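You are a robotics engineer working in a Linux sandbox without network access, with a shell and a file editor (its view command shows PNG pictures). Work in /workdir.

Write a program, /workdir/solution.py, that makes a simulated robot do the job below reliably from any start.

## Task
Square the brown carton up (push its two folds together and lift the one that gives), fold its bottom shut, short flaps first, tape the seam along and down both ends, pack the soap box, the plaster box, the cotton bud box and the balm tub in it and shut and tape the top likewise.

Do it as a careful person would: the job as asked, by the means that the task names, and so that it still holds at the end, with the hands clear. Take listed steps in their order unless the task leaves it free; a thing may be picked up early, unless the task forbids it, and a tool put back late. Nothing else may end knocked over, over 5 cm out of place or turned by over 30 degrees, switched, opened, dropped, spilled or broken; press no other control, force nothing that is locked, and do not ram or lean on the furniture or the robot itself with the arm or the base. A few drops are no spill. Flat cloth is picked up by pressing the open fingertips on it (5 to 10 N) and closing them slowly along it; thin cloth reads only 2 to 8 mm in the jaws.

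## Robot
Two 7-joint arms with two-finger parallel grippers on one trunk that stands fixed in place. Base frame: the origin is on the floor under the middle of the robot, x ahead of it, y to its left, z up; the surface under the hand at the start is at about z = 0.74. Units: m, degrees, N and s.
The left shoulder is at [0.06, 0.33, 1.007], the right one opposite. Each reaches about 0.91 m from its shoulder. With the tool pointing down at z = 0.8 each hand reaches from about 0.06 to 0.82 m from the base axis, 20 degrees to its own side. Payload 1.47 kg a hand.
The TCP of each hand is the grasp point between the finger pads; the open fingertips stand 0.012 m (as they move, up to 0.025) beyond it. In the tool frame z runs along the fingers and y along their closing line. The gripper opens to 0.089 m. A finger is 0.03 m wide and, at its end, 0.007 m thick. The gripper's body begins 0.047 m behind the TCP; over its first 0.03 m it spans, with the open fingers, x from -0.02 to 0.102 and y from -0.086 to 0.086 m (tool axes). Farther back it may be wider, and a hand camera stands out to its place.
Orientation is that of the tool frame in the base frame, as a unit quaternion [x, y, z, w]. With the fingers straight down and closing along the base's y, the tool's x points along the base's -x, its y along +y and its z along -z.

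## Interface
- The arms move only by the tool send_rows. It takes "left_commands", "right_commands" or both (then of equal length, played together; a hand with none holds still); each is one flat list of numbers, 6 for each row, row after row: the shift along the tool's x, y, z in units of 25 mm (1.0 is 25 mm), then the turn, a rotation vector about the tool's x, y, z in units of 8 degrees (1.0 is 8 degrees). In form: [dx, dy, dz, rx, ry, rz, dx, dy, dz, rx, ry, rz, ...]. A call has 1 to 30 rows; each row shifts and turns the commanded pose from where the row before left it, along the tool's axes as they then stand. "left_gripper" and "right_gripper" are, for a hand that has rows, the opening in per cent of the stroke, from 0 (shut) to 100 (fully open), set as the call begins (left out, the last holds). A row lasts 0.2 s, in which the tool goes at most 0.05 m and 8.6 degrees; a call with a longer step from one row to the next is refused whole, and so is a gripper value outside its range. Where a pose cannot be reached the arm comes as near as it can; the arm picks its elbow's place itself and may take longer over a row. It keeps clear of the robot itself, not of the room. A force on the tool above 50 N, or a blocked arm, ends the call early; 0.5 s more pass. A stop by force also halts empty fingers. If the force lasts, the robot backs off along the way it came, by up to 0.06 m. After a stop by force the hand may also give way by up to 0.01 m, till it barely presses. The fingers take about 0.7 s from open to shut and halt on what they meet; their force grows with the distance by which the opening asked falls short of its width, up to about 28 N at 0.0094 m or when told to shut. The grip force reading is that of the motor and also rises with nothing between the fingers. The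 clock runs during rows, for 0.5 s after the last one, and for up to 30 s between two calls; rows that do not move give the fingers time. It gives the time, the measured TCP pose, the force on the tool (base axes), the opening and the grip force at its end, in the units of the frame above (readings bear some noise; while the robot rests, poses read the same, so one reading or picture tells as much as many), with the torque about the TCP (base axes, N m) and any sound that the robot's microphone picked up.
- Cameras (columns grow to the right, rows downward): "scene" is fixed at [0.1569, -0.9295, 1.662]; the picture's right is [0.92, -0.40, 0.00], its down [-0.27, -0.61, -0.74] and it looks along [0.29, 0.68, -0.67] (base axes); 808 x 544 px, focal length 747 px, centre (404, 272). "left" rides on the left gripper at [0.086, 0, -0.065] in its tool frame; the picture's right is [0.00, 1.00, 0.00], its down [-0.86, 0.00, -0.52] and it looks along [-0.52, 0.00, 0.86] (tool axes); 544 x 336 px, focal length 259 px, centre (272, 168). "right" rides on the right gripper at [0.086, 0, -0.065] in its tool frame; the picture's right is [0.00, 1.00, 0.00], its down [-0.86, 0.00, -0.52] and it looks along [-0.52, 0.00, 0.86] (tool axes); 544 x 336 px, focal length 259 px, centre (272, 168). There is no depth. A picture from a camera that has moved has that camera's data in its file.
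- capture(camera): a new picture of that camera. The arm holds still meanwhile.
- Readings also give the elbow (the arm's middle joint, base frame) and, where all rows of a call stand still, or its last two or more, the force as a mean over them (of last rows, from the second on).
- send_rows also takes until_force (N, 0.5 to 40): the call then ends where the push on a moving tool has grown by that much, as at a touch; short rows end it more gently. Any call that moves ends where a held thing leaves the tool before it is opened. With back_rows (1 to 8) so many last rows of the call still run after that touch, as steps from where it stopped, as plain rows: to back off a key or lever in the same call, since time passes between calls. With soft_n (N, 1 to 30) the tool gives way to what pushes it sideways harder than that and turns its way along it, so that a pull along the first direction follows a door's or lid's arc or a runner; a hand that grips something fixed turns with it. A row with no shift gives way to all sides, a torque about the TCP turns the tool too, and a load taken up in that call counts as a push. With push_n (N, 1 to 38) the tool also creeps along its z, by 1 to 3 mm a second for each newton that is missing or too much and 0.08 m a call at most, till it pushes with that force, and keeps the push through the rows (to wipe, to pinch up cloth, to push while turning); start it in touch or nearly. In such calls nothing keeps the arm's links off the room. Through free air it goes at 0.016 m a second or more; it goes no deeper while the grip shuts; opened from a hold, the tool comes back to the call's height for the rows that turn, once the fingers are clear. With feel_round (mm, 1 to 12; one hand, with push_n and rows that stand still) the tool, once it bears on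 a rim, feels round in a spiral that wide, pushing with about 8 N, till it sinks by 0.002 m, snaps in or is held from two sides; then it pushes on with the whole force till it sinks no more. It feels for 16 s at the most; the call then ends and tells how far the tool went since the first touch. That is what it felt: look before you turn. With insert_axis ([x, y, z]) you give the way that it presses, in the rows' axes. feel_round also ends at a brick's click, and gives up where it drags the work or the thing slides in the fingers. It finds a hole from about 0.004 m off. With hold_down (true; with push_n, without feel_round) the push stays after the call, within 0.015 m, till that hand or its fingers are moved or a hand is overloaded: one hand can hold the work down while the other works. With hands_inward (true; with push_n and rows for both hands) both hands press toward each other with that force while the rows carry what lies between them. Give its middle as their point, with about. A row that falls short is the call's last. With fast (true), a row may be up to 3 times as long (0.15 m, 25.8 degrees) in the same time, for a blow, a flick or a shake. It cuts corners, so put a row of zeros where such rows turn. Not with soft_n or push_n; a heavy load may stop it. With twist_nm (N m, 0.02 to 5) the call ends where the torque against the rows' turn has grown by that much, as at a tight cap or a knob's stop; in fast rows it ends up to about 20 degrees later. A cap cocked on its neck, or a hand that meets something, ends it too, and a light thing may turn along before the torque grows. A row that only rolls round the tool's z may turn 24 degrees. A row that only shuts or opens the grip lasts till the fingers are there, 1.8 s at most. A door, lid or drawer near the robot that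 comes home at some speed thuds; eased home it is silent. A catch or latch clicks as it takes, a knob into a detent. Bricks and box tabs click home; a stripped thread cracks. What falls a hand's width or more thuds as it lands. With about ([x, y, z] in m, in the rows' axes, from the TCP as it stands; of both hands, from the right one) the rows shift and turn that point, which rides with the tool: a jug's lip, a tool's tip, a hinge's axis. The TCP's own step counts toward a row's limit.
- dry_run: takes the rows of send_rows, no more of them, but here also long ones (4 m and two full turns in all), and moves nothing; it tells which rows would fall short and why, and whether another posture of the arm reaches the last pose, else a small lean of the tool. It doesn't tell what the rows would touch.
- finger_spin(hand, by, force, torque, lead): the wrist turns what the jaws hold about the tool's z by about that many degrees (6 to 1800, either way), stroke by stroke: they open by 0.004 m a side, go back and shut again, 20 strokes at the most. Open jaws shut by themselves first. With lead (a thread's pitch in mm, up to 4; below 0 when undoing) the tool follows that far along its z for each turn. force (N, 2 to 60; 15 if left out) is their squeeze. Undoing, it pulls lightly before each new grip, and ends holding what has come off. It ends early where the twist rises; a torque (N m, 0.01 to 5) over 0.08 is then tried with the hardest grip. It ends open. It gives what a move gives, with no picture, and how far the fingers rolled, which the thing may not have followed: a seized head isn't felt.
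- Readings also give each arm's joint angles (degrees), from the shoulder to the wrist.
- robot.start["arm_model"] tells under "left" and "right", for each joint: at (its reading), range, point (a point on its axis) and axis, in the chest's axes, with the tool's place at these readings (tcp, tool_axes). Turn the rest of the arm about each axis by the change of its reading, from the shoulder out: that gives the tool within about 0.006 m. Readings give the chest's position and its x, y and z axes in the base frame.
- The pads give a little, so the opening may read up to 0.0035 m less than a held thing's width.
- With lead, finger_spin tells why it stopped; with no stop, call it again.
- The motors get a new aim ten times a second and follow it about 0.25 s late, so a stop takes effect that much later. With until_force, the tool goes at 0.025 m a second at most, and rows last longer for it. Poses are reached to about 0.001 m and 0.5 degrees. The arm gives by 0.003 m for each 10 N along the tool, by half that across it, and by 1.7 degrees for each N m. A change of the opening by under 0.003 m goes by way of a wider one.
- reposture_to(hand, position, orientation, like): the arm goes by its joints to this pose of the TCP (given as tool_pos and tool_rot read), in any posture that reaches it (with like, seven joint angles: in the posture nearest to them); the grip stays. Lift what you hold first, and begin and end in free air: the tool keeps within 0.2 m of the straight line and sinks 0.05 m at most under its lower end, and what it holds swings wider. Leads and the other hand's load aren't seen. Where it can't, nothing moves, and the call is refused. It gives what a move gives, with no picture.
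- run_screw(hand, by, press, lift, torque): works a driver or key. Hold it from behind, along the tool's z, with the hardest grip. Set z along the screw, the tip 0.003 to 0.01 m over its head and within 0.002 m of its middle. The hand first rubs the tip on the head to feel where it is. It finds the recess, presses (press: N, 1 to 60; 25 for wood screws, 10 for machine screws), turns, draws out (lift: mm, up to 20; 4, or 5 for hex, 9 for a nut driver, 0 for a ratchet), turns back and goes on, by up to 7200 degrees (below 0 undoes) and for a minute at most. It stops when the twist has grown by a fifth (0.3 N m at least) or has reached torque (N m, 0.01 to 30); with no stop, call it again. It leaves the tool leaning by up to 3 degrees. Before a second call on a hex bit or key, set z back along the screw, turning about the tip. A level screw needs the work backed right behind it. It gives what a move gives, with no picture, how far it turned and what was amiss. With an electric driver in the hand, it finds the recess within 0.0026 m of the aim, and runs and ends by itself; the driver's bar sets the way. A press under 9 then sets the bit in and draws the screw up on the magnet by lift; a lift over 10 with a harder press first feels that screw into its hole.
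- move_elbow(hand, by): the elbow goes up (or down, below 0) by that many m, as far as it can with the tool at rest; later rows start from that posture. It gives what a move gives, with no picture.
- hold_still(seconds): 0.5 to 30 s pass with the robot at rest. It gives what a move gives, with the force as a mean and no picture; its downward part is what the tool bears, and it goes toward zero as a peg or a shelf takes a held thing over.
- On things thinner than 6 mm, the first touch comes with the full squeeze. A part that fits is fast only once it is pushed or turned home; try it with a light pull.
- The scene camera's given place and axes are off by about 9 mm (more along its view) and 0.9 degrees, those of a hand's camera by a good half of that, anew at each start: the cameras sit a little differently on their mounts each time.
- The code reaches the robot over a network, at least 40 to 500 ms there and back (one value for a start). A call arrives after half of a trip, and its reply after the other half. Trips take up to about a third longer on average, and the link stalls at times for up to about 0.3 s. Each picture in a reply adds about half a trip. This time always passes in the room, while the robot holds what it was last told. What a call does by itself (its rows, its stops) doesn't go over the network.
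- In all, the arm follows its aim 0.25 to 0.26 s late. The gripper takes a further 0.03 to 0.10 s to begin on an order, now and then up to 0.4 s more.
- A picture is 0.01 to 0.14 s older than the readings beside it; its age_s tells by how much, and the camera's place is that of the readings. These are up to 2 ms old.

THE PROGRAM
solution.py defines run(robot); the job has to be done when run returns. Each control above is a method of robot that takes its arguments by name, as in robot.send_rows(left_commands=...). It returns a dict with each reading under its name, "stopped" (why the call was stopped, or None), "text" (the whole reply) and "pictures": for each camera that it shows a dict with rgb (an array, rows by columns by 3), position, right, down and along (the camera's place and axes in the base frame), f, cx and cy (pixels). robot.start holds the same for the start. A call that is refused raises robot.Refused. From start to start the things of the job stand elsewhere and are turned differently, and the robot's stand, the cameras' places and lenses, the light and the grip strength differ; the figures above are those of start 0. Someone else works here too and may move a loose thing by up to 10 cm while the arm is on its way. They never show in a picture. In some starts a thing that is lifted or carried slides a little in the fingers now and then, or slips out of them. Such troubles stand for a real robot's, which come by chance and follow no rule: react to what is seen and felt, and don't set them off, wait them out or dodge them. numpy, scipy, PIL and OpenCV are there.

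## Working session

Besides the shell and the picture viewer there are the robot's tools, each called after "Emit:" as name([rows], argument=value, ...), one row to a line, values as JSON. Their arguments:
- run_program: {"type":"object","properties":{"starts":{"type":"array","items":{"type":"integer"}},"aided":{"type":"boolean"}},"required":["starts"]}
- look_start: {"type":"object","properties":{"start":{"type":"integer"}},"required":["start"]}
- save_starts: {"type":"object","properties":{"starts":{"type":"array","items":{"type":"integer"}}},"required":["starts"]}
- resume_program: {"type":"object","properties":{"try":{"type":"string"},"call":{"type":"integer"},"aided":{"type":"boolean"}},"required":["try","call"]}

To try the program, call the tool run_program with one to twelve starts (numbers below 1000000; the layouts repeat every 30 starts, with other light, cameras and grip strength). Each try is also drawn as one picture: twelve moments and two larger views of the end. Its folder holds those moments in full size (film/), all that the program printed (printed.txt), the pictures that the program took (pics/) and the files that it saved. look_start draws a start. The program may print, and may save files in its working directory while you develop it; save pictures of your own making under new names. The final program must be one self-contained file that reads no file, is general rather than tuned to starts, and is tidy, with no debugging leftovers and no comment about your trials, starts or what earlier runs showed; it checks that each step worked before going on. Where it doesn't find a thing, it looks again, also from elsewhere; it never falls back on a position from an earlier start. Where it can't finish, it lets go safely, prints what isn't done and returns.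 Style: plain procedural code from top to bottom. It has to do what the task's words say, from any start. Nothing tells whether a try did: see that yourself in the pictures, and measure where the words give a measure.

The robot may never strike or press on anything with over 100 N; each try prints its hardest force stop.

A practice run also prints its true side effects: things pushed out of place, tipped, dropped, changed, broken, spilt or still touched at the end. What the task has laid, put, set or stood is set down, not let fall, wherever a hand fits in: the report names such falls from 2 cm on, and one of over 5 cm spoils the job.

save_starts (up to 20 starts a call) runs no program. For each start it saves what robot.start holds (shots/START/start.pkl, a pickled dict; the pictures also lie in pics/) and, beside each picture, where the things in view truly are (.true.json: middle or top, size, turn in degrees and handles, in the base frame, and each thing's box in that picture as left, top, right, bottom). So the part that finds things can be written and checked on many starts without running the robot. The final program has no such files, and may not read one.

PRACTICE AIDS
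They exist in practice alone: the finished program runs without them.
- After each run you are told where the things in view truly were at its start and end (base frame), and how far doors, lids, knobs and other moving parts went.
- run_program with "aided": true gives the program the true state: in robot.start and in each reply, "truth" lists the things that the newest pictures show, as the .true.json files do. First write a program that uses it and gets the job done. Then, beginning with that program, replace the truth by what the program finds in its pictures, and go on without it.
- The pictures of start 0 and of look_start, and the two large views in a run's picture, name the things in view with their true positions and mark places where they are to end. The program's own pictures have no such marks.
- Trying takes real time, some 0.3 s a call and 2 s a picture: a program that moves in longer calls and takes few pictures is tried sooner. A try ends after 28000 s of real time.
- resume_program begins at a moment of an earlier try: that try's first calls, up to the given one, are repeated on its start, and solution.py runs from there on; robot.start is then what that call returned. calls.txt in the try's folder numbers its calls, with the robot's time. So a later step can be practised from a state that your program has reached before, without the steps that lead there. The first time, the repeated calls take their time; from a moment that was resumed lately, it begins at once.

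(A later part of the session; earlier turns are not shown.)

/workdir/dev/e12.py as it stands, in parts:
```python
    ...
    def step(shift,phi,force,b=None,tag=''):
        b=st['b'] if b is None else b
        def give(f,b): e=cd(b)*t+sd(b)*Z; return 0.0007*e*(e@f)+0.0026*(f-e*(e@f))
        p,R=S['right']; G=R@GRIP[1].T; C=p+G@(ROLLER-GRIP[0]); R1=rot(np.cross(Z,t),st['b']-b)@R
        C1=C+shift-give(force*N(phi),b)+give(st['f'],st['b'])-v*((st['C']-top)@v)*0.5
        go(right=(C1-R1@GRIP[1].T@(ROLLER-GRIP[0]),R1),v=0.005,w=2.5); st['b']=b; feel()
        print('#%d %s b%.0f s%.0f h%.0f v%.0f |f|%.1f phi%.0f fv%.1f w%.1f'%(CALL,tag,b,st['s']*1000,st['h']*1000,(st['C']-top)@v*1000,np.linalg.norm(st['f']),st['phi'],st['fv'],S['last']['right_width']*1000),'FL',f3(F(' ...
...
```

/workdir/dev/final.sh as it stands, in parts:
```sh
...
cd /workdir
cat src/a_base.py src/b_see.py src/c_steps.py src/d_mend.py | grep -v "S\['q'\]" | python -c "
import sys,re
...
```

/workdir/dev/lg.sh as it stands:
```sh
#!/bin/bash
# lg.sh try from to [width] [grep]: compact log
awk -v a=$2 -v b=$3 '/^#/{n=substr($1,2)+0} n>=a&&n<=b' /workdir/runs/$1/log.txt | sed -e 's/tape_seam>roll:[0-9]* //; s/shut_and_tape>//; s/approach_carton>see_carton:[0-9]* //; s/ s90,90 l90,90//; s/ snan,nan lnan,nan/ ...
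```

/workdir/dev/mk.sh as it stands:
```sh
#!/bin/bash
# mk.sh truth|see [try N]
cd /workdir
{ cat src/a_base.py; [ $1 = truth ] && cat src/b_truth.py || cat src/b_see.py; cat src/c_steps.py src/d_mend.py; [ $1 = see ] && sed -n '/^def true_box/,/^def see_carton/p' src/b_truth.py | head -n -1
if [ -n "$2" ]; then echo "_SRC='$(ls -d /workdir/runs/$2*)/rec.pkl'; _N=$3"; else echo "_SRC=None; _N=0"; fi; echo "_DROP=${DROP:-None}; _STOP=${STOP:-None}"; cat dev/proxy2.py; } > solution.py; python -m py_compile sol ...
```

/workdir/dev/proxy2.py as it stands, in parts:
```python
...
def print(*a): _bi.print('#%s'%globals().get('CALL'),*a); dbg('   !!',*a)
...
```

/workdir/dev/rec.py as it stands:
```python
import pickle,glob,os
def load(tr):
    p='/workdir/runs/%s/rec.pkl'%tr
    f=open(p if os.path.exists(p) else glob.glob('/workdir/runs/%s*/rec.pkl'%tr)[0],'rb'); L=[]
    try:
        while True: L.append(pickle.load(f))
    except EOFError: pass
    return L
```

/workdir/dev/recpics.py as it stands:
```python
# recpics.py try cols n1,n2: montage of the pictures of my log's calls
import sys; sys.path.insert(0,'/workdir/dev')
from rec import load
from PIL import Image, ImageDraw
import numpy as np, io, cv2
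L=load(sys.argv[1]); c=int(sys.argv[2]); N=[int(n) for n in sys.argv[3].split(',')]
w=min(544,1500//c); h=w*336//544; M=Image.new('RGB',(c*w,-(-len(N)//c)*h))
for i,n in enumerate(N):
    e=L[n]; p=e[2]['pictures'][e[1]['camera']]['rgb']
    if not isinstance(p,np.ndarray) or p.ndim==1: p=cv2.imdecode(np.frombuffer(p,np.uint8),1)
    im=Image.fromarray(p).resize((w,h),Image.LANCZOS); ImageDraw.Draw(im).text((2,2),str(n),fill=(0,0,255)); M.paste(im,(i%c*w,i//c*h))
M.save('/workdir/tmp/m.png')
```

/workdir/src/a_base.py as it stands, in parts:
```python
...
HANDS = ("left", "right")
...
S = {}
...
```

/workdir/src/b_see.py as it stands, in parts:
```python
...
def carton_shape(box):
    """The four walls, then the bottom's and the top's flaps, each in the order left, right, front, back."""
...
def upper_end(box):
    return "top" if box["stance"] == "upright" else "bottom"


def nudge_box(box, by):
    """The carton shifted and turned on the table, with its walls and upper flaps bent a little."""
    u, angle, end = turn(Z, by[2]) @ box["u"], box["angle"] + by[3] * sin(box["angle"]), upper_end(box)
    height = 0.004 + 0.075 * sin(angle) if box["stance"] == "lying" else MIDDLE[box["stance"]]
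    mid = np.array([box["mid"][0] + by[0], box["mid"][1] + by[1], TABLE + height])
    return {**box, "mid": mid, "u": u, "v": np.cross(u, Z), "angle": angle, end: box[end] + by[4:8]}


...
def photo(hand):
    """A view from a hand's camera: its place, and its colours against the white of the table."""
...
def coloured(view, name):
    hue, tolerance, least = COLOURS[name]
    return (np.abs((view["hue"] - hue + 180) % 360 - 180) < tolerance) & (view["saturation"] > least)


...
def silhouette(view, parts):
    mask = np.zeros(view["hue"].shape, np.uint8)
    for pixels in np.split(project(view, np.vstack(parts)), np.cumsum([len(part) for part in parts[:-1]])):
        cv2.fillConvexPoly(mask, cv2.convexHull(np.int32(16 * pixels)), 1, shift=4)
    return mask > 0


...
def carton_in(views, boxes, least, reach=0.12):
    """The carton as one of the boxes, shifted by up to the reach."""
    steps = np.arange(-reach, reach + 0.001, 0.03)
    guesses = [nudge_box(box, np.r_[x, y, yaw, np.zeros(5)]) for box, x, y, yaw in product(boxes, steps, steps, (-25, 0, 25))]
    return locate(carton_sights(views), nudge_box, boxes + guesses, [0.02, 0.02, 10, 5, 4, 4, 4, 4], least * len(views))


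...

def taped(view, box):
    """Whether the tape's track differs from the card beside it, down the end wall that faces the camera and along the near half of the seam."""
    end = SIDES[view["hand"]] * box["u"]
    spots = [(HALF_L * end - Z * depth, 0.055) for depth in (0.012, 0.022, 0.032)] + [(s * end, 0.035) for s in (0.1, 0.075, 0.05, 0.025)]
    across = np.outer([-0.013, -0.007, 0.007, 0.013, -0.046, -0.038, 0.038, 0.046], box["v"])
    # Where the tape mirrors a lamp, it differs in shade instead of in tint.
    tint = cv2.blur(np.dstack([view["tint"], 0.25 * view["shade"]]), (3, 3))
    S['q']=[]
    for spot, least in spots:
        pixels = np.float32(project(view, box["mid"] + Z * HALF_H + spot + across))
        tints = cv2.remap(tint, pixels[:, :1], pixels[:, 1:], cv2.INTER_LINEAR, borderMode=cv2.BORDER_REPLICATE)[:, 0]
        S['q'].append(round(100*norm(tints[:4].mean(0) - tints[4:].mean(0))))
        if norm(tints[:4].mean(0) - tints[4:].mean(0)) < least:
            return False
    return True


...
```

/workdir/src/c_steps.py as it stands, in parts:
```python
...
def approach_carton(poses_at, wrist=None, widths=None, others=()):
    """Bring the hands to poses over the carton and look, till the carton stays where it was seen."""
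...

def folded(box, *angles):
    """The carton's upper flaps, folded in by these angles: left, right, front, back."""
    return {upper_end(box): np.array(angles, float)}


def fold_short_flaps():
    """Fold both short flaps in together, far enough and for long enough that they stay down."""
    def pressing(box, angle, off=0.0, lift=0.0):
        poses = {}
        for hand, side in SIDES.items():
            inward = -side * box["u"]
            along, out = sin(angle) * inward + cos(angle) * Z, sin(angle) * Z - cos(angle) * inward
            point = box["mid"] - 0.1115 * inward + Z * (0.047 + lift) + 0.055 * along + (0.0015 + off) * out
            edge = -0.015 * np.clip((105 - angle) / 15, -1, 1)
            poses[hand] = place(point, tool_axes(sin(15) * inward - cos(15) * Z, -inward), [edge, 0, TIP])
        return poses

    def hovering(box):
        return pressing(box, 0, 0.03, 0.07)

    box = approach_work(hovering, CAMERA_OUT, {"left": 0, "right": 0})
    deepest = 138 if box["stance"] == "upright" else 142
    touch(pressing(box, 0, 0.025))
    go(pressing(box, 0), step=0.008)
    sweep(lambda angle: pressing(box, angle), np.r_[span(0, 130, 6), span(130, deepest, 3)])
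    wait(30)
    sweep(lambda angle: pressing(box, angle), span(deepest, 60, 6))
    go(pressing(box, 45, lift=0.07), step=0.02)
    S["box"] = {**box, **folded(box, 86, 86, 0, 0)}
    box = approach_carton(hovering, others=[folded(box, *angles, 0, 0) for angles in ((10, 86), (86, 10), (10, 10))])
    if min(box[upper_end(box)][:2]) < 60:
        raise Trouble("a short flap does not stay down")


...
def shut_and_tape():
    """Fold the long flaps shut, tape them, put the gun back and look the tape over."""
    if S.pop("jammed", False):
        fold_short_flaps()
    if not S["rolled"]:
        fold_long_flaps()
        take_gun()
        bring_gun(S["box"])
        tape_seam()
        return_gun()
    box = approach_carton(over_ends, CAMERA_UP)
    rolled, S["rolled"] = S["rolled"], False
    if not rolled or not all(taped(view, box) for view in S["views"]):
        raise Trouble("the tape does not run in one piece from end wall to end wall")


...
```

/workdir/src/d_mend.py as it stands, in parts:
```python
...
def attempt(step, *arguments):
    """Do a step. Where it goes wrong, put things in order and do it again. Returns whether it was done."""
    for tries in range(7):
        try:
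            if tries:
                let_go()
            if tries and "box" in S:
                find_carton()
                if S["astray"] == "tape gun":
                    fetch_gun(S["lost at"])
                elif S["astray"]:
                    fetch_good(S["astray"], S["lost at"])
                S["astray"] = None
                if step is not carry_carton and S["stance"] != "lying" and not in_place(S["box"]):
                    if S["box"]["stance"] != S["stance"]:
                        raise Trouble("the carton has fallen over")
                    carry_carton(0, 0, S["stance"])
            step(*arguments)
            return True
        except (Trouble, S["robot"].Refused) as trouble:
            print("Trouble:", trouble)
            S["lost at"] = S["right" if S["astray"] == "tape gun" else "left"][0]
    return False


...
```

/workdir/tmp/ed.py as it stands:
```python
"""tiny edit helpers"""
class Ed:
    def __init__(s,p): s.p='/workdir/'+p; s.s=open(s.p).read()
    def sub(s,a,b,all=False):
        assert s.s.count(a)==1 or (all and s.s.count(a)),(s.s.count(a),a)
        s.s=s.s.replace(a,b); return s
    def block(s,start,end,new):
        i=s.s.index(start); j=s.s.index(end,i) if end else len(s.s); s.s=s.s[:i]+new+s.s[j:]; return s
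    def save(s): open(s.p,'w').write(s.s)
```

```bash
cd /workdir; grep "None q8" tmp/gt.txt; bash dev/lg.sh 069_start200 378 402 200; bash dev/lg.sh 069_start183 412 440 220
```

```text
73 069_start188 #288 true None q82 FOUND [ 417 -327  760] 9s
78 069_start188 #319 true None q82 FOUND [ 417 -328  760] 9s
83 069_start188 #350 true None q83 FOUND [ 417 -327  760] 9s
88 069_start188 #381 true None q82 FOUND [ 417 -328  759] 9s
#378 approach_carton>swing:278 t830 R[474,-249,1000] F[1,1,0] w60 q7,-12,-3,126,16,65,92
#379 approach_work>approach_carton:647 t832 L[499,78,984] F[0,0,-1] w0 R[474,-248,985] F[0,0,0] w0
#380 PIC left
#381 PIC right =carton B[484,-86,792] y-4 W91 up f1,-1,-1,-1 q152
#382 fold_short_flaps>touch:318 t838 L[494,72,915] F[0,0,1] w0 R[472,-243,916] F[0,0,-1] w0
#383 fold_short_flaps:834 t840 L[494,49,913] F[0,1,-1] w0 R[476,-218,915] F[0,0,-1] w0 B[486,-85,792] y-4 W88 up s1,0 l-1,-2
#384 fold_short_flaps:835 t846 L[489,-21,828] F[0,-1,3] w0 R[480,-150,828] F[0,2,3] w0 B[486,-85,792] y-4 W88 up s136,137 l-1,-2
#385 fold_short_flaps>wait:266 t876 R[480,-151,827] F[-1,3,0] w0 B[486,-85,792] y-4 W88 up s136,138 l-1,-1
#386 fold_short_flaps:837 t880 L[491,0,888] F[0,0,-1] w0 R[478,-171,888] F[0,0,0] w0 B[486,-85,792] y-4 W88 up s83,84 l-1,-1
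#387 fold_short_flaps:838 t882 L[491,9,969] F[0,0,0] w0 R[476,-180,970] F[0,0,0] w0
#388 fold_short_flaps>approach_carton:647 t884 L[495,78,984] F[-1,0,0] w0 R[473,-250,983] F[0,0,1] w0
#389 PIC left B[485,-84,792] y-4 W88 up s83,84 l-1,-1
#390 PIC right =carton B[484,-86,792] y-3 W90 up f86,10,-1,-1 q148 !! Trouble: a short flap does not stay down
#391 let_go:1289 t890 R[472,-258,1018] F[0,0,-1] w0
#392 let_go:1289 t891 L[497,87,1017] F[1,0,0] w0
#393 let_go>rise:302 t892 L[498,87,1060] F[-1,0,2] w0 R[471,-259,1061] F[0,0,-1] w0
#394 look_down>swing:278 t895 L[444,115,1089] F[1,0,1] w0 q34,-27,2,133,-22,50,47 B[486,-84,792] y-4 W88 up s83,84 l-1,-1
#395 look_down>grip:262 t897 L[444,115,1089] F[1,0,1] w89
#396 find_carton>look_down:659 PIC left
#397 look_down>swing:278 t899 R[458,-279,1073] F[0,0,0] w0 q8,-28,-2,131,4,61,53 B[486,-85,792] y-4 W88 up s83,84 l-1,-1
#398 look_down>swing:278 t901 R[444,-286,1090] F[0,0,0] w0 q9,-42,0,144,-7,47,12
#399 look_down>grip:262 t903 R[444,-285,1090] F[0,1,0] w88
#400 find_carton>look_down:659 PIC right =carton B[486,-86,792] y-4 W88 up f86,10,-1,-2 q189
#401 approach_carton>swing:278 t909 L[498,78,1000] F[0,0,0] w89 q26,2,-1,112,16,62,103
#402 approach_carton>swing:278 t911 R[460,-272,1044] F[0,0,0] w88 q8,-27,-2,135,4,56,52

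#412 PIC left
#413 PIC right =carton B[402,-82,792] y-4 W89 up f86,86,-3,-2 q186
#414 fold_long_flaps>rise:302 t806 L[412,80,1000] F[0,0,0] w0 R[392,-247,999] F[0,-1,1] w0
#415 fold_long_flaps>swing:278 t807 R[503,-227,1035] F[0,0,-1] w0 q6,-13,-4,126,30,60,79
#416 fold_long_flaps>swing:278 t809 L[380,67,1018] F[0,0,0] w0 q44,-28,3,143,-23,44,93
#417 fold_long_flaps>swing:278 t810 L[280,-6,1044] F[0,0,0] w0 q64,-43,-1,159,-65,29,82
#418 approach_work>approach_carton:647 t812 L[280,-125,1005] F[0,0,0] w0 R[504,-179,1004] F[1,0,-1] w0
#419 PIC left
#420 PIC right =carton B[403,-82,792] y-4 W87 up f86,86,-2,-2 q239
#421 fold_long_flaps>touch:318 t818 L[280,-124,935] F[-1,2,0] w0 R[504,-180,934] F[0,0,0] w0
#422 fold_long_flaps:879 t820 L[302,-126,934] F[0,0,1] w0 R[484,-177,935] F[2,-1,0] w0 B[402,-81,792] y-4 W88 up s82,84 l1,0
#423 fold_long_flaps:880 t822 L[334,-129,927] F[-3,3,3] w0 R[451,-180,932] F[5,-1,1] w0 B[396,-83,792] y-6 W89 up s83,86 l18,30 soa[440,-139,762] y-6 t0 pla[367,-138,760] y-8 t0 bud[446,-37,764] y176 t0 bal[377,-35,764] 
#424 let_go:1289 t824 R[442,-196,962] F[-1,0,0] w0 B[415,-88,792] y-5 W89 up s82,84 l5,19 soa[459,-144,762] y-6 t0 pla[386,-144,760] y-7 t0 bud[463,-42,764] y177 t0 bal[394,-41,764] y169 t0
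#425 let_go:1289 t825 L[312,-114,947] F[0,0,1] w0 B[415,-88,792] y-5 W89 up s82,84 l5,12
#426 let_go>rise:302 t826 L[314,-115,999] F[0,0,0] w0
#427 let_go>rise:302 t828 L[312,-113,1059] F[1,0,1] w0 R[444,-193,1060] F[0,-1,-1] w0
#428 look_down>swing:278 t829 L[363,118,1090] F[1,-1,0] w0 q47,-40,0,140,-26,60,56
#429 look_down>grip:262 t831 L[363,118,1090] F[1,0,0] w89
#430 find_carton>look_down:659 PIC left
#431 look_down>swing:278 t833 R[363,-283,1090] F[0,-1,0] w0 q15,-61,-1,152,-10,58,17
#432 look_down>grip:262 t835 R[362,-283,1090] F[0,0,0] w89
#433 find_carton>look_down:659 PIC right =carton B[415,-88,792] y-5 W90 up f86,86,5,12 q340
#434 approach_carton>swing:278 t841 L[430,74,1000] F[0,0,0] w89 q28,-10,1,124,16,60,106
#435 approach_carton>swing:278 t842 R[381,-269,1044] F[0,-1,0] w89 q9,-44,0,146,3,62,55
#436 approach_carton>swing:278 t844 R[401,-251,1000] F[0,0,0] w89 q3,-27,1,139,17,67,93
#437 approach_work>approach_carton:647 t845 L[431,75,985] F[0,0,0] w0 R[402,-251,984] F[-1,0,0] w0
#438 PIC left
#439 PIC right =carton B[414,-89,792] y-5 W91 up f86,86,4,12 q174
#440 fold_short_flaps>touch:318 t850 L[428,70,916] F[0,-1,0] w0 R[399,-249,915] F[0,0,0] w0
```

```bash
cd /workdir; python - <<'E'
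import sys; sys.path.insert(0,'/workdir/dev')
from rec import load
L=load('069_start183'); print(L[423][2]['text'][:900]); print(L[423][2]['stopped'])
E
python dev/recpics.py 069_start200 3 389,390,396,400,380,381; grep -h "fold_long_flaps:880" runs/069*/log.txt runs/068*/log.txt | cut -c1-150
```

```text
time_s: 822.4
left_tool_pos: [0.3342, -0.1293, 0.9271]
left_tool_rot: [0.853, -0.248, 0.44, 0.129]
left_contact_force: [-3.0, 3.4, 2.8]
left_moment: [0.07, 0.02, 0.08]
left_width: 0.0001
left_gripper_force: 18.6
left_joint angles: [52.2, 1.0, 10.8, 135.3, -104.7, 25.4, 124.9]
left_elbow: [0.086, 0.2778, 1.2985]
right_tool_pos: [0.4509, -0.1803, 0.9324]
right_tool_rot: [-0.671, 0.696, 0.094, 0.238]
right_contact_force: [4.8, -0.6, 1.4]
right_moment: [-0.06, -0.07, -0.01]
right_width: 0.0001
right_gripper_force: 18.9
right_joint angles: [10.5, -17.3, 2.3, 147.2, 40.5, 38.4, 75.2]
right_elbow: [0.0229, -0.3331, 1.3011]
left joints allow a turn about the tool's z of: [300.0, -50.0]
right joints allow a turn about the tool's z of: [100.0, -320.0]
chest position: [0.0001, 0.0, 1.007]
chest axes: [[1.0, 0.0, 0.0], [0.0, 1.0, 0.0], [0.0, 0.0, 1.0]]
stopped in row 9 (left hand): the force on the 
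stopped in row 9 (left hand): the force on the tool changed by as much as was asked; the commanded pose now lies on the row's line, as far along as the tool got
#85 shut_and_tape>fold_long_flaps:880 t231 L[379,-187,945] F[0,-1,4] w0 R[424,-225,947] F[-2,1,8] w0 B[411,-137,866] y-7 W89 bo s90,90 l90,90
#397 shut_and_tape>fold_long_flaps:880 t878 L[379,-135,870] F[1,-0,5] w0 R[424,-173,873] F[-3,0,7] w0 B[405,-86,792] y-2 W90 up s90,90 l90,90 bud[451,
#89 shut_and_tape>fold_long_flaps:880 t226 L[382,-185,946] F[2,-1,4] w0 R[427,-223,946] F[-3,1,5] w0 B[410,-136,866] y-4 W90 bo s90,90 l89,90
#205 shut_and_tape>fold_long_flaps:880 t498 L[386,-181,944] F[1,-1,6] w0 R[431,-221,946] F[-3,-1,7] w0 B[415,-133,866] y-3 W87 bo s90,90 l90,90
#517 shut_and_tape>fold_long_flaps:880 t1093 L[380,-132,871] F[2,-1,4] w0 R[426,-169,873] F[-2,0,6] w0 B[408,-81,792] y0 W90 up s90,90 l90,90 soa[456,
#91 shut_and_tape>fold_long_flaps:880 t223 L[380,-187,945] F[1,-2,4] w0 R[425,-227,947] F[-2,2,6] w0 B[412,-137,866] y-6 W89 bo s90,90 l90,90
#423 shut_and_tape>fold_long_flaps:880 t822 L[334,-129,927] F[-3,3,3] w0 R[451,-180,932] F[5,-1,1] w0 B[396,-83,792] y-6 W89 up s83,86 l18,30 soa[440,
#458 shut_and_tape>fold_long_flaps:880 t919 L[384,-138,871] F[1,-2,4] w0 R[428,-178,873] F[-1,2,6] w0 B[413,-87,792] y-7 W90 up s90,90 l90,90 soa[455,
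#92 shut_and_tape>fold_long_flaps:880 t252 L[460,-186,945] F[1,-2,4] w0 R[506,-224,947] F[-3,1,6] w0 B[488,-135,866] y-4 W90 bo s90,90 l90,90
#404 shut_and_tape>fold_long_flaps:880 t926 L[456,-135,871] F[2,-1,5] w0 R[500,-174,873] F[-2,-2,4] w0 B[481,-85,792] y-1 W90 up s90,90 l90,90 soa[528
#89 shut_and_tape>fold_long_flaps:880 t220 L[463,-186,946] F[2,-1,5] w0 R[510,-224,946] F[-2,0,7] w0 B[492,-134,866] y-4 W90 bo s90,90 l89,90
#401 shut_and_tape>fold_long_flaps:880 t806 L[466,-138,871] F[2,-0,4] w0 R[511,-177,873] F[-2,-0,5] w0 B[492,-89,792] y-0 W90 up s90,90 l90,90 soa[540
#89 shut_and_tape>fold_long_flaps:880 t247 L[382,-187,945] F[1,-1,4] w0 R[428,-225,947] F[-2,-0,7] w0 B[413,-133,866] y-5 W90 bo s90,90 l90,90
#419 shut_and_tape>fold_long_flaps:880 t952 L[383,-138,872] F[2,0,4] w0 R[428,-176,872] F[-4,1,5] w0 B[408,-85,792] y0 W90 up s90,90 l90,89 soa[456,-1
#89 shut_and_tape>fold_long_flaps:880 t259 L[411,-188,945] F[0,-0,4] w0 R[455,-226,947] F[-2,-0,6] w0 B[443,-137,866] y-8 W90 bo s90,90 l90,90
#481 shut_and_tape>fold_long_flaps:880 t1128 L[409,-140,870] F[1,-0,5] w0 R[455,-179,873] F[-2,-0,5] w0 B[434,-90,792] y-2 W90 up s90,90 l90,90 soa[48
#626 shut_and_tape>fold_long_flaps:880 t1494 L[408,-141,870] F[2,1,5] w0 R[453,-180,873] F[-2,-0,9] w0 B[436,-90,792] y-2 W90 up s90,90 l90,90
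#734 shut_and_tape>fold_long_flaps:880 t1761 L[411,-142,870] F[1,1,5] w0 R[456,-182,872] F[-4,0,8] w0 B[438,-91,792] y-2 W90 up s90,90 l90,90
#89 shut_and_tape>fold_long_flaps:880 t222 L[380,-190,944] F[3,-0,4] w0 R[426,-229,947] F[-3,1,7] w0 B[411,-137,866] y-5 W90 bo s90,90 l90,90
#86 shut_and_tape>fold_long_flaps:880 t242 L[412,-189,946] F[3,-2,4] w0 R[458,-226,947] F[-4,-1,5] w0 B[442,-137,866] y-5 W90 bo s90,90 l89,90
#400 shut_and_tape>fold_long_flaps:880 t903 L[413,-134,870] F[0,-0,4] w0 R[460,-173,872] F[-4,0,6] w0 B[438,-83,792] y-1 W90 up s90,90 l90,90 soa[486,
#463 shut_and_tape>fold_long_flaps:880 t1044 L[413,-134,870] F[0,1,5] w0 R[459,-172,873] F[-3,-0,5] w0 B[440,-83,792] y-1 W90 up s90,90 l90,90
#86 shut_and_tape>fold_long_flaps:880 t215 L[382,-186,946] F[2,-0,4] w0 R[427,-223,947] F[-3,-1,7] w0 B[413,-135,866] y-6 W90 bo s90,90 l88,90
#446 shut_and_tape>fold_long_flaps:880 t870 L[376,-136,871] F[3,-1,4] w0 R[421,-176,873] F[-1,0,6] w0 B[404,-88,792] y-0 W90 up s90,90 l90,89 soa[450,
#91 shut_and_tape>fold_long_flaps:880 t237 L[413,-190,944] F[-0,-0,6] w0 R[459,-227,947] F[-2,1,6] w0 B[444,-136,866] y-5 W90 bo s90,90 l90,90
#403 shut_and_tape>fold_long_flaps:880 t871 L[417,-137,872] F[1,-0,4] w0 R[464,-175,873] F[-2,-1,5] w0 B[440,-84,792] y-0 W90 up s90,90 l90,89 soa[489
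#89 shut_and_tape>fold_long_flaps:880 t242 L[458,-188,945] F[1,-2,3] w0 R[504,-226,947] F[-2,1,7] w0 B[492,-137,866] y-8 W90 bo s90,90 l90,90
#425 shut_and_tape>fold_long_flaps:880 t992 L[458,-138,871] F[-2,1,4] w0 R[502,-178,874] F[-3,1,5] w0 B[484,-86,792] y-4 W90 up s90,90 l89,90 soa[529,
#89 shut_and_tape>fold_long_flaps:880 t230 L[380,-186,945] F[2,-1,4] w0 R[428,-223,947] F[-4,0,7] w0 B[408,-135,866] y-3 W90 bo s90,90 l90,90
#403 shut_and_tape>fold_long_flaps:880 t863 L[378,-135,871] F[2,0,4] w0 R[424,-174,873] F[-2,1,6] w0 B[403,-86,792] y-2 W90 up s90,90 l90,90 soa[451,-
#90 shut_and_tape>fold_long_flaps:880 t236 L[380,-161,945] F[1,-2,5] w0 R[426,-199,947] F[-3,1,6] w0 B[409,-110,866] y-4 W90 bo s90,90 l90,90
#401 shut_and_tape>fold_long_flaps:880 t865 L[390,-135,872] F[2,-1,4] w0 R[434,-174,873] F[-2,1,5] w0 B[417,-86,792] y-1 W90 up s90,90 l90,89 soa[465,
#89 shut_and_tape>fold_long_flaps:880 t256 L[459,-183,946] F[2,-2,5] w0 R[503,-221,947] F[-2,2,6] w0 B[488,-131,866] y-5 W89 bo s90,90 l89,90
#88 shut_and_tape>fold_long_flaps:880 t221 L[458,-160,946] F[2,-2,5] w0 R[504,-198,948] F[-2,-1,5] w0 B[488,-109,866] y-4 W91 bo s90,90 l89,89
#399 shut_and_tape>fold_long_flaps:880 t814 L[456,-137,872] F[3,-1,5] w0 R[501,-175,873] F[-3,-1,5] w0 B[481,-88,792] y-0 W90 up s90,90 l90,89 soa[530
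#87 shut_and_tape>fold_long_flaps:880 t220 L[382,-186,945] F[1,-3,5] w0 R[428,-224,947] F[-1,2,5] w0 B[414,-134,866] y-7 W89 bo s90,90 l90,90
#398 shut_and_tape>fold_long_flaps:880 t807 L[389,-136,871] F[2,-1,4] w0 R[434,-176,873] F[-3,1,7] w0 B[416,-86,792] y-0 W90 up s90,90 l90,90 soa[464,
#89 shut_and_tape>fold_long_flaps:880 t240 L[381,-187,945] F[2,-2,5] w0 R[428,-224,947] F[-3,-1,7] w0 B[407,-134,866] y-3 W90 bo s90,90 l90,90
#424 shut_and_tape>fold_long_flaps:880 t933 L[381,-136,871] F[2,-1,4] w0 R[427,-175,872] F[-2,-0,8] w0 B[407,-87,792] y-0 W90 up s90,90 l90,90 soa[452
```

View /workdir/tmp/m.png

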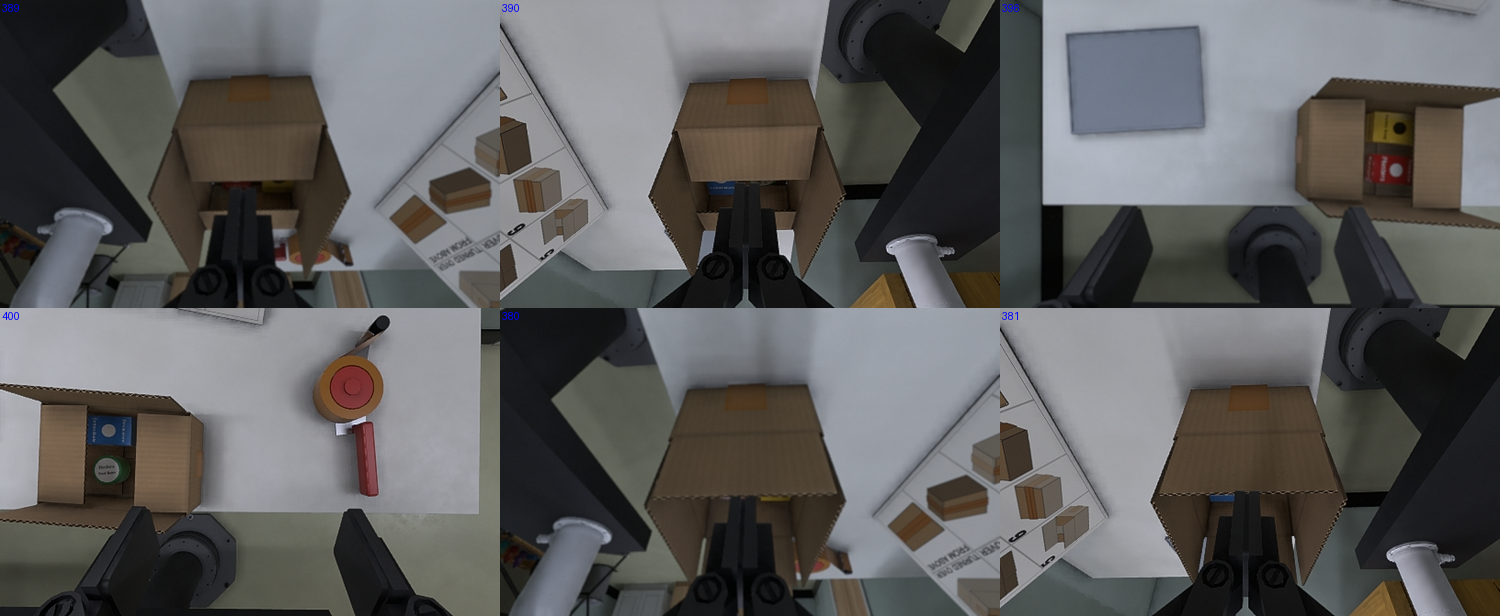

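```bash
cd /workdir; cat > dev/shortset.py <<'E'
# collect the looks before and after the short flaps are folded
import sys,glob,pickle; sys.path.insert(0,'/workdir/dev')
from rec import load
out=[]
for p in sorted(glob.glob('/workdir/runs/06[25789]*/rec.pkl')):
    tr=p.split('/')[-2]; L=load(tr); first={}
    for i,e in enumerate(L[1:],1):
        if e[0]!='capture' or isinstance(e[2],tuple): continue
        cam=e[1]['camera']; first.setdefault(cam,e[2]['pictures'][cam]); fr=[f[0] for f in e[3]]
        if 'fold_short_flaps' in fr and cam=='right' and i+1<len(L):
            T={t['name']:t for k in (i-1,i) for t in L[k][2].get('truth',[])}; S=L[i+1][4]; end='top' if S['box']['stance']=='upright' else 'bottom'
            out.append(dict(tr=tr,i=i,pics={'left':L[i-1][2]['pictures']['left'],'right':e[2]['pictures']['right']},first=dict(first),S=S,after='approach_work' not in fr,true=[T.get('brown carton %s %s flap'%(n,end),{}).get('now') for n in ('left','right')]))
pickle.dump(out,open('/workdir/tmp/shortset.pkl','wb')); print(len(out))
E
python dev/shortset.py
cat > tmp/s1.py <<'E'
import sys,pickle; import numpy as np
exec(compile(open('/workdir/src/a_base.py').read()+open('/workdir/src/b_see.py').read(),'see','exec'),globals())
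D=pickle.load(open('/workdir/tmp/shortset.pkl','rb'))
class R:
    def capture(s,camera): return {'pictures':{camera:s.p[camera]}}
res={}
for d in D:
    S.update(d['S']); S['robot']=r=R(); S['white']={}; r.p=d['first']; [photo(h) for h in HANDS]; r.p=d['pics']; V=[photo(h) for h in HANDS]
    box=S['box']; end=upper_end(box)
    for k,view in enumerate(V[::-1]):
        up=box[end].copy(); up[:2]=10; down=up.copy(); down[:2]=86
        reg=silhouette(view,carton_shape({**box,end:up}))&~silhouette(view,carton_shape({**box,end:down}))
        reg=cv2.erode(reg.astype(np.uint8),np.ones((5,5)))>0
        free=reg&~view['black']&~coloured(view,'card')
        res.setdefault((end,d['true'][k] is not None and d['true'][k]>60 or d['true'][k] is None and d['after']),[]).append((int(free.sum()),int((reg&~view['black']).sum()),int(reg.sum()),d['tr'][4:],d['i'],k))
for k,v in res.items():
    v.sort(); print(k,len(v),v[:5],'\n   ',v[-5:])
E
python tmp/s1.py
```

```text
126
('bottom', False) 64 [(0, 873, 4231, 'start185', 72, 0), (0, 902, 4258, 'start136', 70, 0), (0, 921, 4349, 'start182', 71, 1), (0, 980, 4557, 'start185', 72, 1), (0, 1033, 4549, 'start132', 71, 0)] 
    [(54, 766, 4102, 'start160', 72, 1), (72, 556, 4170, 'start162', 71, 1), (75, 430, 3968, 'start181', 67, 0), (83, 709, 4088, 'start184', 74, 0), (94, 710, 4029, 'start200', 72, 0)]
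('bottom', True) 64 [(356, 356, 4011, 'start191', 82, 0), (469, 481, 4086, 'start181', 76, 0), (489, 519, 4072, 'start160', 81, 1), (499, 586, 4531, 'start185', 81, 1), (574, 574, 4141, 'start162', 80, 1)] 
    [(1007, 1007, 4402, 'start135', 80, 0), (1032, 1032, 4311, 'start156', 81, 0), (1089, 1105, 4067, 'start172', 80, 0), (1098, 1098, 3916, 'start186', 80, 0), (1286, 1286, 4020, 'start176', 78, 0)]
('top', False) 58 [(0, 951, 4491, 'start185', 382, 1), (0, 999, 4226, 'start136', 420, 0), (0, 1040, 4534, 'start132', 358, 0), (0, 1123, 4336, 'start167', 382, 1), (0, 1185, 4223, 'start133', 361, 1)] 
    [(46, 901, 4226, 'start176', 379, 1), (51, 753, 4083, 'start184', 385, 0), (57, 520, 4093, 'start181', 378, 0), (59, 542, 4169, 'start162', 384, 1), (80, 853, 4140, 'start184', 385, 1)]
('top', True) 66 [(322, 322, 3995, 'start191', 393, 0), (327, 758, 4253, 'start134', 371, 1), (383, 850, 4199, 'start139', 369, 1), (413, 967, 4217, 'start176', 388, 1), (459, 743, 3888, 'start183', 439, 1)] 
    [(1091, 1099, 4010, 'start136', 429, 1), (1125, 1208, 4205, 'start133', 370, 1), (1132, 1218, 4174, 'start191', 393, 1), (1182, 1182, 4042, 'start176', 388, 0), (1280, 1280, 3947, 'start186', 409, 0)]
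```

```bash
cd /workdir; python - <<'E'
import sys; sys.path.insert(0,'/workdir/tmp')
from ed import Ed
Ed('src/c_steps.py').sub('''    box = approach_carton(hovering, others=[folded(box, *angles, 0, 0) for angles in ((10, 86), (86, 10), (10, 10))])
    if min(box[upper_end(box)][:2]) < 60:
''','''    box = approach_carton(hovering)
    if not all(far_flap_down(view, box) for view in S["views"]):
''').sub('''    if S.pop("jammed", False):
''','''    if S.pop("jammed", False) and max(S["box"][upper_end(S["box"])][2:]) < 25:
''').sub('''def folded(box, *angles):
    """The carton's upper flaps, folded in by these angles: left, right, front, back."""
    return {upper_end(box): np.array(angles, float)}


''','').save()
Ed('src/b_see.py').sub('''def nudge_box(box, by):''','''def folded(box, *angles):
    """The carton's upper flaps, folded in by these angles: left, right, front, back."""
    return {upper_end(box): np.array(angles, float)}


def nudge_box(box, by):''').sub('''def taped(view, box):''','''def far_flap_down(view, box):
    """Whether a camera over one end of the carton sees past the other end, where a short flap would stand."""
    up, down = (silhouette(view, carton_shape({**box, **folded(box, short, short, *box[upper_end(box)][2:])})) for short in (10, 86))
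    window = (cv2.erode(np.uint8(up & ~down), np.ones((5, 5))) > 0) & ~view["black"]
    return (window & coloured(view, "card")).sum() <= 0.7 * window.sum()


def taped(view, box):''').save()
E
bash dev/lg.sh 069_start186 266 296 200
```

```text
#266 look_down>swing:278 t620 L[527,64,1028] F[1,0,0] w0 q20,5,11,103,-4,64,76
#267 look_down>swing:278 t622 L[546,284,1057] F[0,0,0] w0 q8,-9,-2,115,-2,60,6 B[411,-86,792] y-1 W88 up snan,0 l0,1
#268 look_down>grip:262 t624 L[546,284,1057] F[0,0,0] w89
#269 find_good>look_down:659 PIC left =good_i [425,164,759] y91 up0,0,10 q36
#270 put_in>take_good:1176 t627 L[432,165,899] F[1,0,1] w72 B[411,-86,792] y-1 W88 up s0,0 l0,1
#271 put_in>take_good:1177 t628 L[431,164,848] F[0,0,0] w72 B[410,-86,793] y-1 W88 up s0,0 l0,1
#272 put_in>take_good:1178 PIC left =good_i [425,163,760] y90 up0,0,10 q80
#273 put_in>take_good:1181 t631 L[432,164,817] F[0,-1,0] w71 B[411,-86,792] y-1 W88 up s0,0 l0,1 pla[428,263,759] y-85 t0
#274 put_in>take_good:1181 t634 L[432,163,778] F[0,-1,0] w71
#275 take_good>grip:262 t636 L[432,163,778] F[-1,0,0] w42
#276 take_good>grip:262 t638 L[432,163,778] F[1,-1,0] w72 !! Trouble: the fingers did not get the plaster box
#277 let_go:1289 t639 R[404,-340,993] F[0,0,0] w60 B[411,-86,792] y-1 W88 up s0,0 l0,nan
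#278 let_go:1289 t641 L[431,164,812] F[1,-1,0] w72
#279 let_go>rise:302 t643 L[431,163,1000] F[-1,0,0] w71 B[411,-86,792] y-1 W88 up s0,0 l0,1
#280 let_go>rise:302 t645 L[431,164,1059] F[0,0,-1] w71 R[405,-340,1060] F[0,0,0] w60
#281 look_down>swing:278 t647 L[371,114,1089] F[0,0,0] w71 q45,-38,1,139,-25,58,55
#282 look_down>grip:262 t648 L[371,114,1090] F[0,0,-1] w89
#283 find_carton>look_down:659 PIC left
#284 look_down>swing:278 t652 R[368,-312,1060] F[0,0,0] w60 q-2,-36,-7,136,16,79,-53
#285 look_down>swing:278 t654 R[371,-286,1090] F[-1,0,-1] w60 q12,-58,0,151,-8,57,15
#286 look_down>grip:262 t656 R[372,-286,1090] F[0,0,0] w89
#287 find_carton>look_down:659 PIC right =carton B[411,-87,792] y-1 W87 up f-1,-1,0,0 q267
#288 look_down>swing:278 t664 L[545,283,1057] F[0,0,0] w89 q14,-9,-7,115,-3,60,8
#289 look_down>grip:262 t666 L[546,283,1057] F[-1,0,0] w89
#290 find_good>look_down:659 PIC left =good_i [429,262,760] y94 up0,0,10 q36
#291 put_in>take_good:1176 t668 L[435,263,898] F[0,0,0] w72
#292 put_in>take_good:1177 t670 L[437,264,848] F[0,0,0] w72 B[410,-86,792] y-1 W88 up s0,0 l0,1
#293 put_in>take_good:1178 PIC left =good_i [429,261,761] y95 up0,0,10 q75
#294 put_in>take_good:1181 t672 L[434,263,819] F[0,0,0] w72
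#295 put_in>take_good:1181 t674 L[435,260,778] F[0,0,-1] w72 B[411,-86,792] y-1 W88 up s0,0 l0,1
#296 take_good>grip:262 t677 L[435,260,778] F[-1,1,2] w49 pla[429,260,759] y-85 t0
```

```bash
cd /workdir; bash dev/lg.sh 069_start187 500 660 170 | grep -v "swing\|look_down>grip\|^#[0-9]* t[0-9]" | cut -c1-190 | head -90
```

```text
#500 take_gun>lift_gun:939 t1171 L[430,-118,868] F[-1,-1,12] w61 R[707,-461,993] F[0,0,-3] w22 tap[757,-449,886] y-6 t66
#501 lift_gun>grip:262 t1173 L[430,-118,868] F[-1,0,12] w61 R[707,-461,993] F[0,1,-4] w22
#502 take_gun>lift_gun:941 t1175 L[430,-118,868] F[-2,1,11] w61 R[708,-461,1033] F[-1,-1,-5] w22 tap[758,-448,926] y-6 t65
#503 lift_gun>wait:266 t1176 L[430,-118,868] F[-1,0,12] w61 R[708,-461,1033] F[0,0,-4] w22
#504 check_seat>see_held_gun:606 PIC right =see_he True roller -38,32,260 tau 98 grip -96,-19,5 q58
#505 bring_gun>advance:313 t1181 L[430,-118,868] F[-2,0,11] w60 R[588,-410,1012] F[0,0,-4] w22 tap[590,-322,931] y90 t91
#506 bring_gun>advance:313 t1184 L[430,-118,868] F[-2,-1,12] w60 R[596,-159,998] F[-1,0,0] w23
#507 bring_gun>advance:313 t1187 L[430,-118,868] F[-1,-1,11] w60 R[580,-15,1037] F[0,0,-4] w22
#508 bring_gun>advance:313 t1189 L[430,-118,868] F[-1,0,12] w60 R[502,49,1048] F[1,0,-4] w22
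#509 bring_gun>advance:313 t1190 L[430,-118,868] F[0,-1,11] w60 R[443,71,1050] F[1,-1,-2] w22
#510 check_seat>see_held_gun:606 PIC right =see_he False roller -38,32,260 tau 98 grip -96,-19,5 q13 !! Trouble: the tape gun does not hang in the fingers as it should
#511 let_go:1291 t1195 L[430,-118,868] F[0,-1,11] w60 R[503,52,1049] F[0,0,-2] w22
#512 let_go:1291 t1197 L[430,-118,868] F[0,0,11] w60 R[580,-13,1038] F[0,0,-5] w22
#513 let_go:1291 t1201 L[430,-118,868] F[-1,-1,12] w60 R[596,-157,1000] F[1,0,-3] w23
#514 let_go:1291 t1206 L[430,-118,868] F[-1,-1,12] w60 R[589,-408,1016] F[0,-1,1] w22
#515 let_go:1291 t1209 L[430,-118,871] F[-3,2,6] w60 R[647,-432,1027] F[1,0,0] w0 B[436,-90,792] y-2 W90 up s90,90 l88,88 STOP row 10 (right hand): the held thing left th
#516 let_go:1291 t1210 L[430,-118,871] F[-2,1,6] w60 !! Trouble: a thing slipped out of the right hand
#517 let_go:1291 t1212 L[428,-116,926] F[0,0,0] w60 B[436,-90,792] y-2 W90 up s87,87 l53,53
#518 let_go>rise:302 t1214 L[428,-116,997] F[1,-1,-1] w60
#519 let_go>rise:302 t1215 L[428,-117,1057] F[0,0,0] w60 R[646,-432,1059] F[0,0,0] w0 tap[621,-330,767] y115 t176
#522 find_carton>look_down:659 PIC left
#525 find_carton>look_down:659 PIC right =carton B[436,-89,792] y-2 W90 up f85,85,52,53 q357
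#528 find_stray>look_twice:1338 PIC right
#530 find_stray>look_twice:1338 PIC right =gun_in [622,-330,767] y115 up1,1,-10 q115
#532 find_stray>look_twice:1338 PIC right
#534 find_stray>look_twice:1338 PIC right =gun_in [622,-329,769] y115 up0,0,-10 q114
#537 reach_in>grip:262 t1262 R[627,-395,1020] F[0,0,0] w42
#538 advance>touch:318 t1269 R[627,-395,881] F[1,0,0] w42 B[436,-90,792] y-2 W90 up snan,87 l53,53
#539 advance>touch:318 t1270 R[627,-395,881] F[0,0,0] w42
#540 advance>touch:318 t1275 R[631,-394,780] F[0,0,0] w42
#541 seize>grip:262 t1277 R[631,-394,780] F[0,0,0] w22
#542 fetch_gun>seize:1429 t1280 R[628,-396,881] F[-1,-1,-4] w22 tap[618,-332,868] y115 t176
#543 fetch_gun>set_down:1463 t1282 R[628,-395,880] F[1,0,-5] w22
#544 fetch_gun>set_down:1467 t1284 R[629,-395,961] F[0,0,-4] w22 B[435,-90,792] y-2 W90 up s87,87 l53,53 tap[627,-332,943] y113 t160
#545 fetch_gun>set_down:1467 t1287 R[621,-441,960] F[0,1,-4] w22 B[435,-90,792] y-2 W90 up snan,87 l53,53 tap[588,-393,929] y145 t162
#546 fetch_gun>set_down:1467 t1289 R[616,-487,961] F[0,1,-5] w22 B[436,-90,792] y-2 W90 up snan,87 l53,nan tap[563,-473,924] y-178 t161
#547 fetch_gun>set_down:1468 t1291 R[615,-486,913] F[1,0,-4] w22 tap[554,-469,899] y-180 t177
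#548 fetch_gun>set_down:1469 t1297 R[615,-487,782] F[1,-1,-3] w22 B[435,-90,792] y-2 W90 up snan,87 l53,nan tap[553,-469,768] y-180 t177
#549 fetch_gun>set_down:1470 t1299 R[615,-487,784] F[-1,0,-1] w22 STOP row 1 (right hand): the force on the tool changed by as muc
#550 release>grip:262 t1301 R[616,-487,783] F[-1,0,0] w46 tap[555,-471,767] y-180 t176
#551 fetch_gun>set_down:1472 t1303 R[616,-487,863] F[0,0,0] w46
#552 set_down>rise:302 t1306 R[616,-487,1058] F[0,0,0] w46 B[436,-90,792] y-2 W90 up snan,87 lnan,nan
#555 find_stray>look_twice:1338 PIC right
#557 find_stray>look_twice:1338 PIC right =gun_in [556,-470,769] y180 up1,0,-10 q105
#558 fetch_gun>lift_gun:922 t1320 R[650,-488,990] F[0,-1,1] w56 B[436,-90,792] y-2 W90 up snan,87 l53,nan
#559 lift_gun>touch:318 t1327 R[651,-487,858] F[0,0,0] w56 B[435,-90,792] y-2 W90 up snan,87 l53,nan
#560 fetch_gun>lift_gun:924 PIC right =gun_in [554,-469,767] y-180 up0,0,-10 q156
#561 lift_gun>touch:318 t1330 R[650,-485,828] F[0,-1,-1] w56
#562 lift_gun>touch:318 t1332 R[650,-485,788] F[0,0,0] w56
#563 fetch_gun>lift_gun:934 t1334 R[650,-485,788] F[0,-1,-1] w22
#564 fetch_gun>lift_gun:939 t1337 R[626,-485,882] F[0,0,1] w18 tap[563,-484,767] y-177 t176 STOP row 11 (right hand): the held thing left the tool; the comm
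#565 fetch_gun>lift_gun:939 t1339 L[350,419,1060] F[0,0,0] w88
#566 fetch_gun>lift_gun:939 t1344 R[499,-487,994] F[0,1,0] w18 B[436,-90,792] y-2 W90 up snan,87 l53,53
#567 lift_gun>grip:262 t1346 R[499,-486,994] F[0,0,-1] w0 !! Trouble: a thing slipped out of the right hand
#568 let_go:1289 t1348 R[518,-486,1024] F[0,0,0] w0
#569 let_go>rise:297 t1349 R[492,-486,1023] F[-1,0,0] w0
#570 let_go>rise:302 t1350 R[492,-487,1059] F[0,0,0] w0 B[436,-90,792] y-2 W90 up snan,87 l53,nan
#573 find_carton>look_down:659 PIC left
#577 find_carton>look_down:659 PIC right =carton B[436,-89,792] y-2 W90 up f85,85,52,53 q379
#580 find_stray>look_twice:1338 PIC right
#582 find_stray>look_twice:1338 PIC right =gun_in [565,-484,769] y-177 up1,0,-10 q103
#584 find_stray>look_twice:1338 PIC right
#586 find_stray>look_twice:1338 PIC right =gun_in [564,-483,768] y-178 up1,0,-10 q100
#587 fetch_gun>lift_gun:922 t1392 R[661,-496,987] F[0,0,-1] w56
#588 lift_gun>touch:318 t1398 R[661,-497,857] F[0,0,0] w56 B[436,-90,792] y-2 W90 up snan,87 l53,nan
#589 fetch_gun>lift_gun:924 PIC right =gun_in [563,-482,767] y-177 up0,0,-10 q157
#590 lift_gun>touch:318 t1401 R[660,-495,828] F[0,-1,0] w56
#591 lift_gun>touch:318 t1404 R[659,-495,788] F[-1,0,0] w56 B[435,-90,792] y-2 W90 up snan,87 l53,nan
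#592 fetch_gun>lift_gun:934 t1406 R[660,-494,788] F[0,-1,0] w22
#593 fetch_gun>lift_gun:939 t1412 R[509,-502,994] F[0,0,-3] w22 B[436,-90,792] y-2 W90 up snan,87 l53,53 tap[458,-488,882] y-176 t120
#594 lift_gun>grip:262 t1414 R[509,-502,994] F[-1,0,-4] w22
#595 fetch_gun>lift_gun:941 t1417 R[509,-501,1033] F[0,0,-4] w22 B[436,-90,792] y-2 W90 up snan,87 l53,nan tap[458,-488,921] y-176 t119
#596 lift_gun>wait:266 t1419 R[509,-501,1034] F[0,0,-5] w22
#597 check_seat>see_held_gun:606 PIC right =see_he True roller 30,34,264 tau 87 grip -99,-19,-16 q50
#598 fetch_gun>return_gun:976 t1425 R[668,-459,1045] F[1,0,-4] w22 tap[737,-448,943] y-6 t62
#599 return_gun>see_held_gun:606 PIC right B[436,-90,792] y-2 W90 up snan,87 lnan,nan =see_he True roller 21,33,264 tau 89 grip -98,-19,-15 q89
#600 fetch_gun>return_gun:978 t1428 R[668,-459,1010] F[0,0,-4] w22 B[436,-90,792] y-2 W90 up snan,87 l53,nan tap[737,-449,907] y-6 t63
#601 fetch_gun>return_gun:979 t1430 R[669,-460,985] F[0,0,-1] w22 tap[738,-449,883] y-6 t62 STOP row 7 (right hand): the force on the tool changed by as muc
#602 fetch_gun>return_gun:980 t1436 R[542,-450,793] F[0,0,-1] w22 B[436,-90,792] y-2 W90 up snan,87 l53,53 tap[657,-442,777] y-5 t4
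#603 fetch_gun>return_gun:981 t1438 R[543,-450,779] F[0,0,-2] w22 tap[657,-442,769] y-5 t0 STOP row 6 (right hand): the force on the tool changed by as muc
#604 release>grip:262 t1441 R[542,-450,778] F[0,0,0] w56
#605 fetch_gun>return_gun:983 t1443 R[541,-450,848] F[0,0,-1] w56
#606 fetch_gun>return_gun:984 PIC right =gun_in [659,-439,772] y-5 up0,0,10 q202
#607 return_gun>rise:302 t1446 R[542,-448,999] F[-1,0,0] w56 B[435,-90,792] y-2 W90 up snan,87 l53,53
#610 find_stray>look_twice:1338 PIC right
#612 find_stray>look_twice:1338 PIC right =gun_in [658,-441,773] y-5 up0,0,10 q221
#614 find_stray>look_twice:1338 PIC right
#616 find_stray>look_twice:1338 PIC right =gun_in [658,-441,774] y-5 up0,0,10 q236
#621 approach_work>approach_carton:647 t1479 L[317,-135,1004] F[0,1,0] w0 R[539,-183,1004] F[0,-1,0] w0
#622 PIC left
```

```bash
cd /workdir; grep -n "far_flap_down\|def folded\|def gun_seen\|\"jammed\"\|grip(hand, STROKE)\|for tries in" src/*.py; sed -i 's/for tries in range(7):/for tries in range(10):/' src/d_mend.py; bash dev/final.sh; bash dev/mk.sh see
OMP_NUM_THREADS=1 timeout 500 python dev/fake.py 0.571 -0.055 0.9 2>&1 | tail -5
```

```text
src/b_see.py:40:def gun_seen(view, names, gun):
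src/b_see.py:64:def folded(box, *angles):
src/b_see.py:241:def far_flap_down(view, box):
src/c_steps.py:22:    grip(hand, STROKE)
src/c_steps.py:200:    if not all(far_flap_down(view, box) for view in S["views"]):
src/c_steps.py:240:        S["jammed"] = True
src/c_steps.py:476:    if S.pop("jammed", False) and max(S["box"][upper_end(S["box"])][2:]) < 25:
src/d_mend.py:70:    grip(hand, STROKE)
src/d_mend.py:263:    for tries in range(7):
unused: []
reach_in {'fingers'}
1594 lines, longest 156 over 140: 8
  File "b", line 243, in <genexpr>
  File "b", line 123, in silhouette
TypeError: 'int' object is not subscriptable

(0.571, -0.055) time 195 calls 64
```

```bash
cd /workdir; grep -n "taped" dev/fake.py dev/stray.py
```

```text
dev/fake.py:77:    G.update(see_carton=see_carton,carton_in=flat,calibrate=flat,photo=lambda h:None,coloured=lambda *a:None,blobs=lambda *a:[],gun_guesses=lambda *a:[],taped=lambda *a:True,see_held_gun=see_held,good_in=good_in,roller_state=roller_state,roll=froll,tape_seam=seam,
```

```bash
cd /workdir; cat > tmp/s2.py <<'E'
import sys,pickle; import numpy as np
exec(compile(open('/workdir/src/a_base.py').read()+open('/workdir/src/b_see.py').read(),'see','exec'),globals())
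D=pickle.load(open('/workdir/tmp/shortset.pkl','rb'))
class R:
    def capture(s,camera): return {'pictures':{camera:s.p[camera]}}
from collections import Counter; C=Counter()
for d in D:
    S.update(d['S']); S['robot']=r=R(); S['white']={}; r.p=d['first']; [photo(h) for h in HANDS]; r.p=d['pics']; V=[photo(h) for h in HANDS]
    box=S['box']; box=carton_in(V,[{**box,**folded(box,86,86,0,0)}],27)
    if box is None: C['lost']+=1; continue
    for k,view in enumerate(V[::-1]):
        C[(d['true'][k] is not None and d['true'][k]>60 or d['true'][k] is None and d['after'],bool(far_flap_down(view,box)))]+=1
print(C)
E
OMP_NUM_THREADS=1 python tmp/s2.py
```

```text
Counter({(True, True): 130, (False, False): 122})
```

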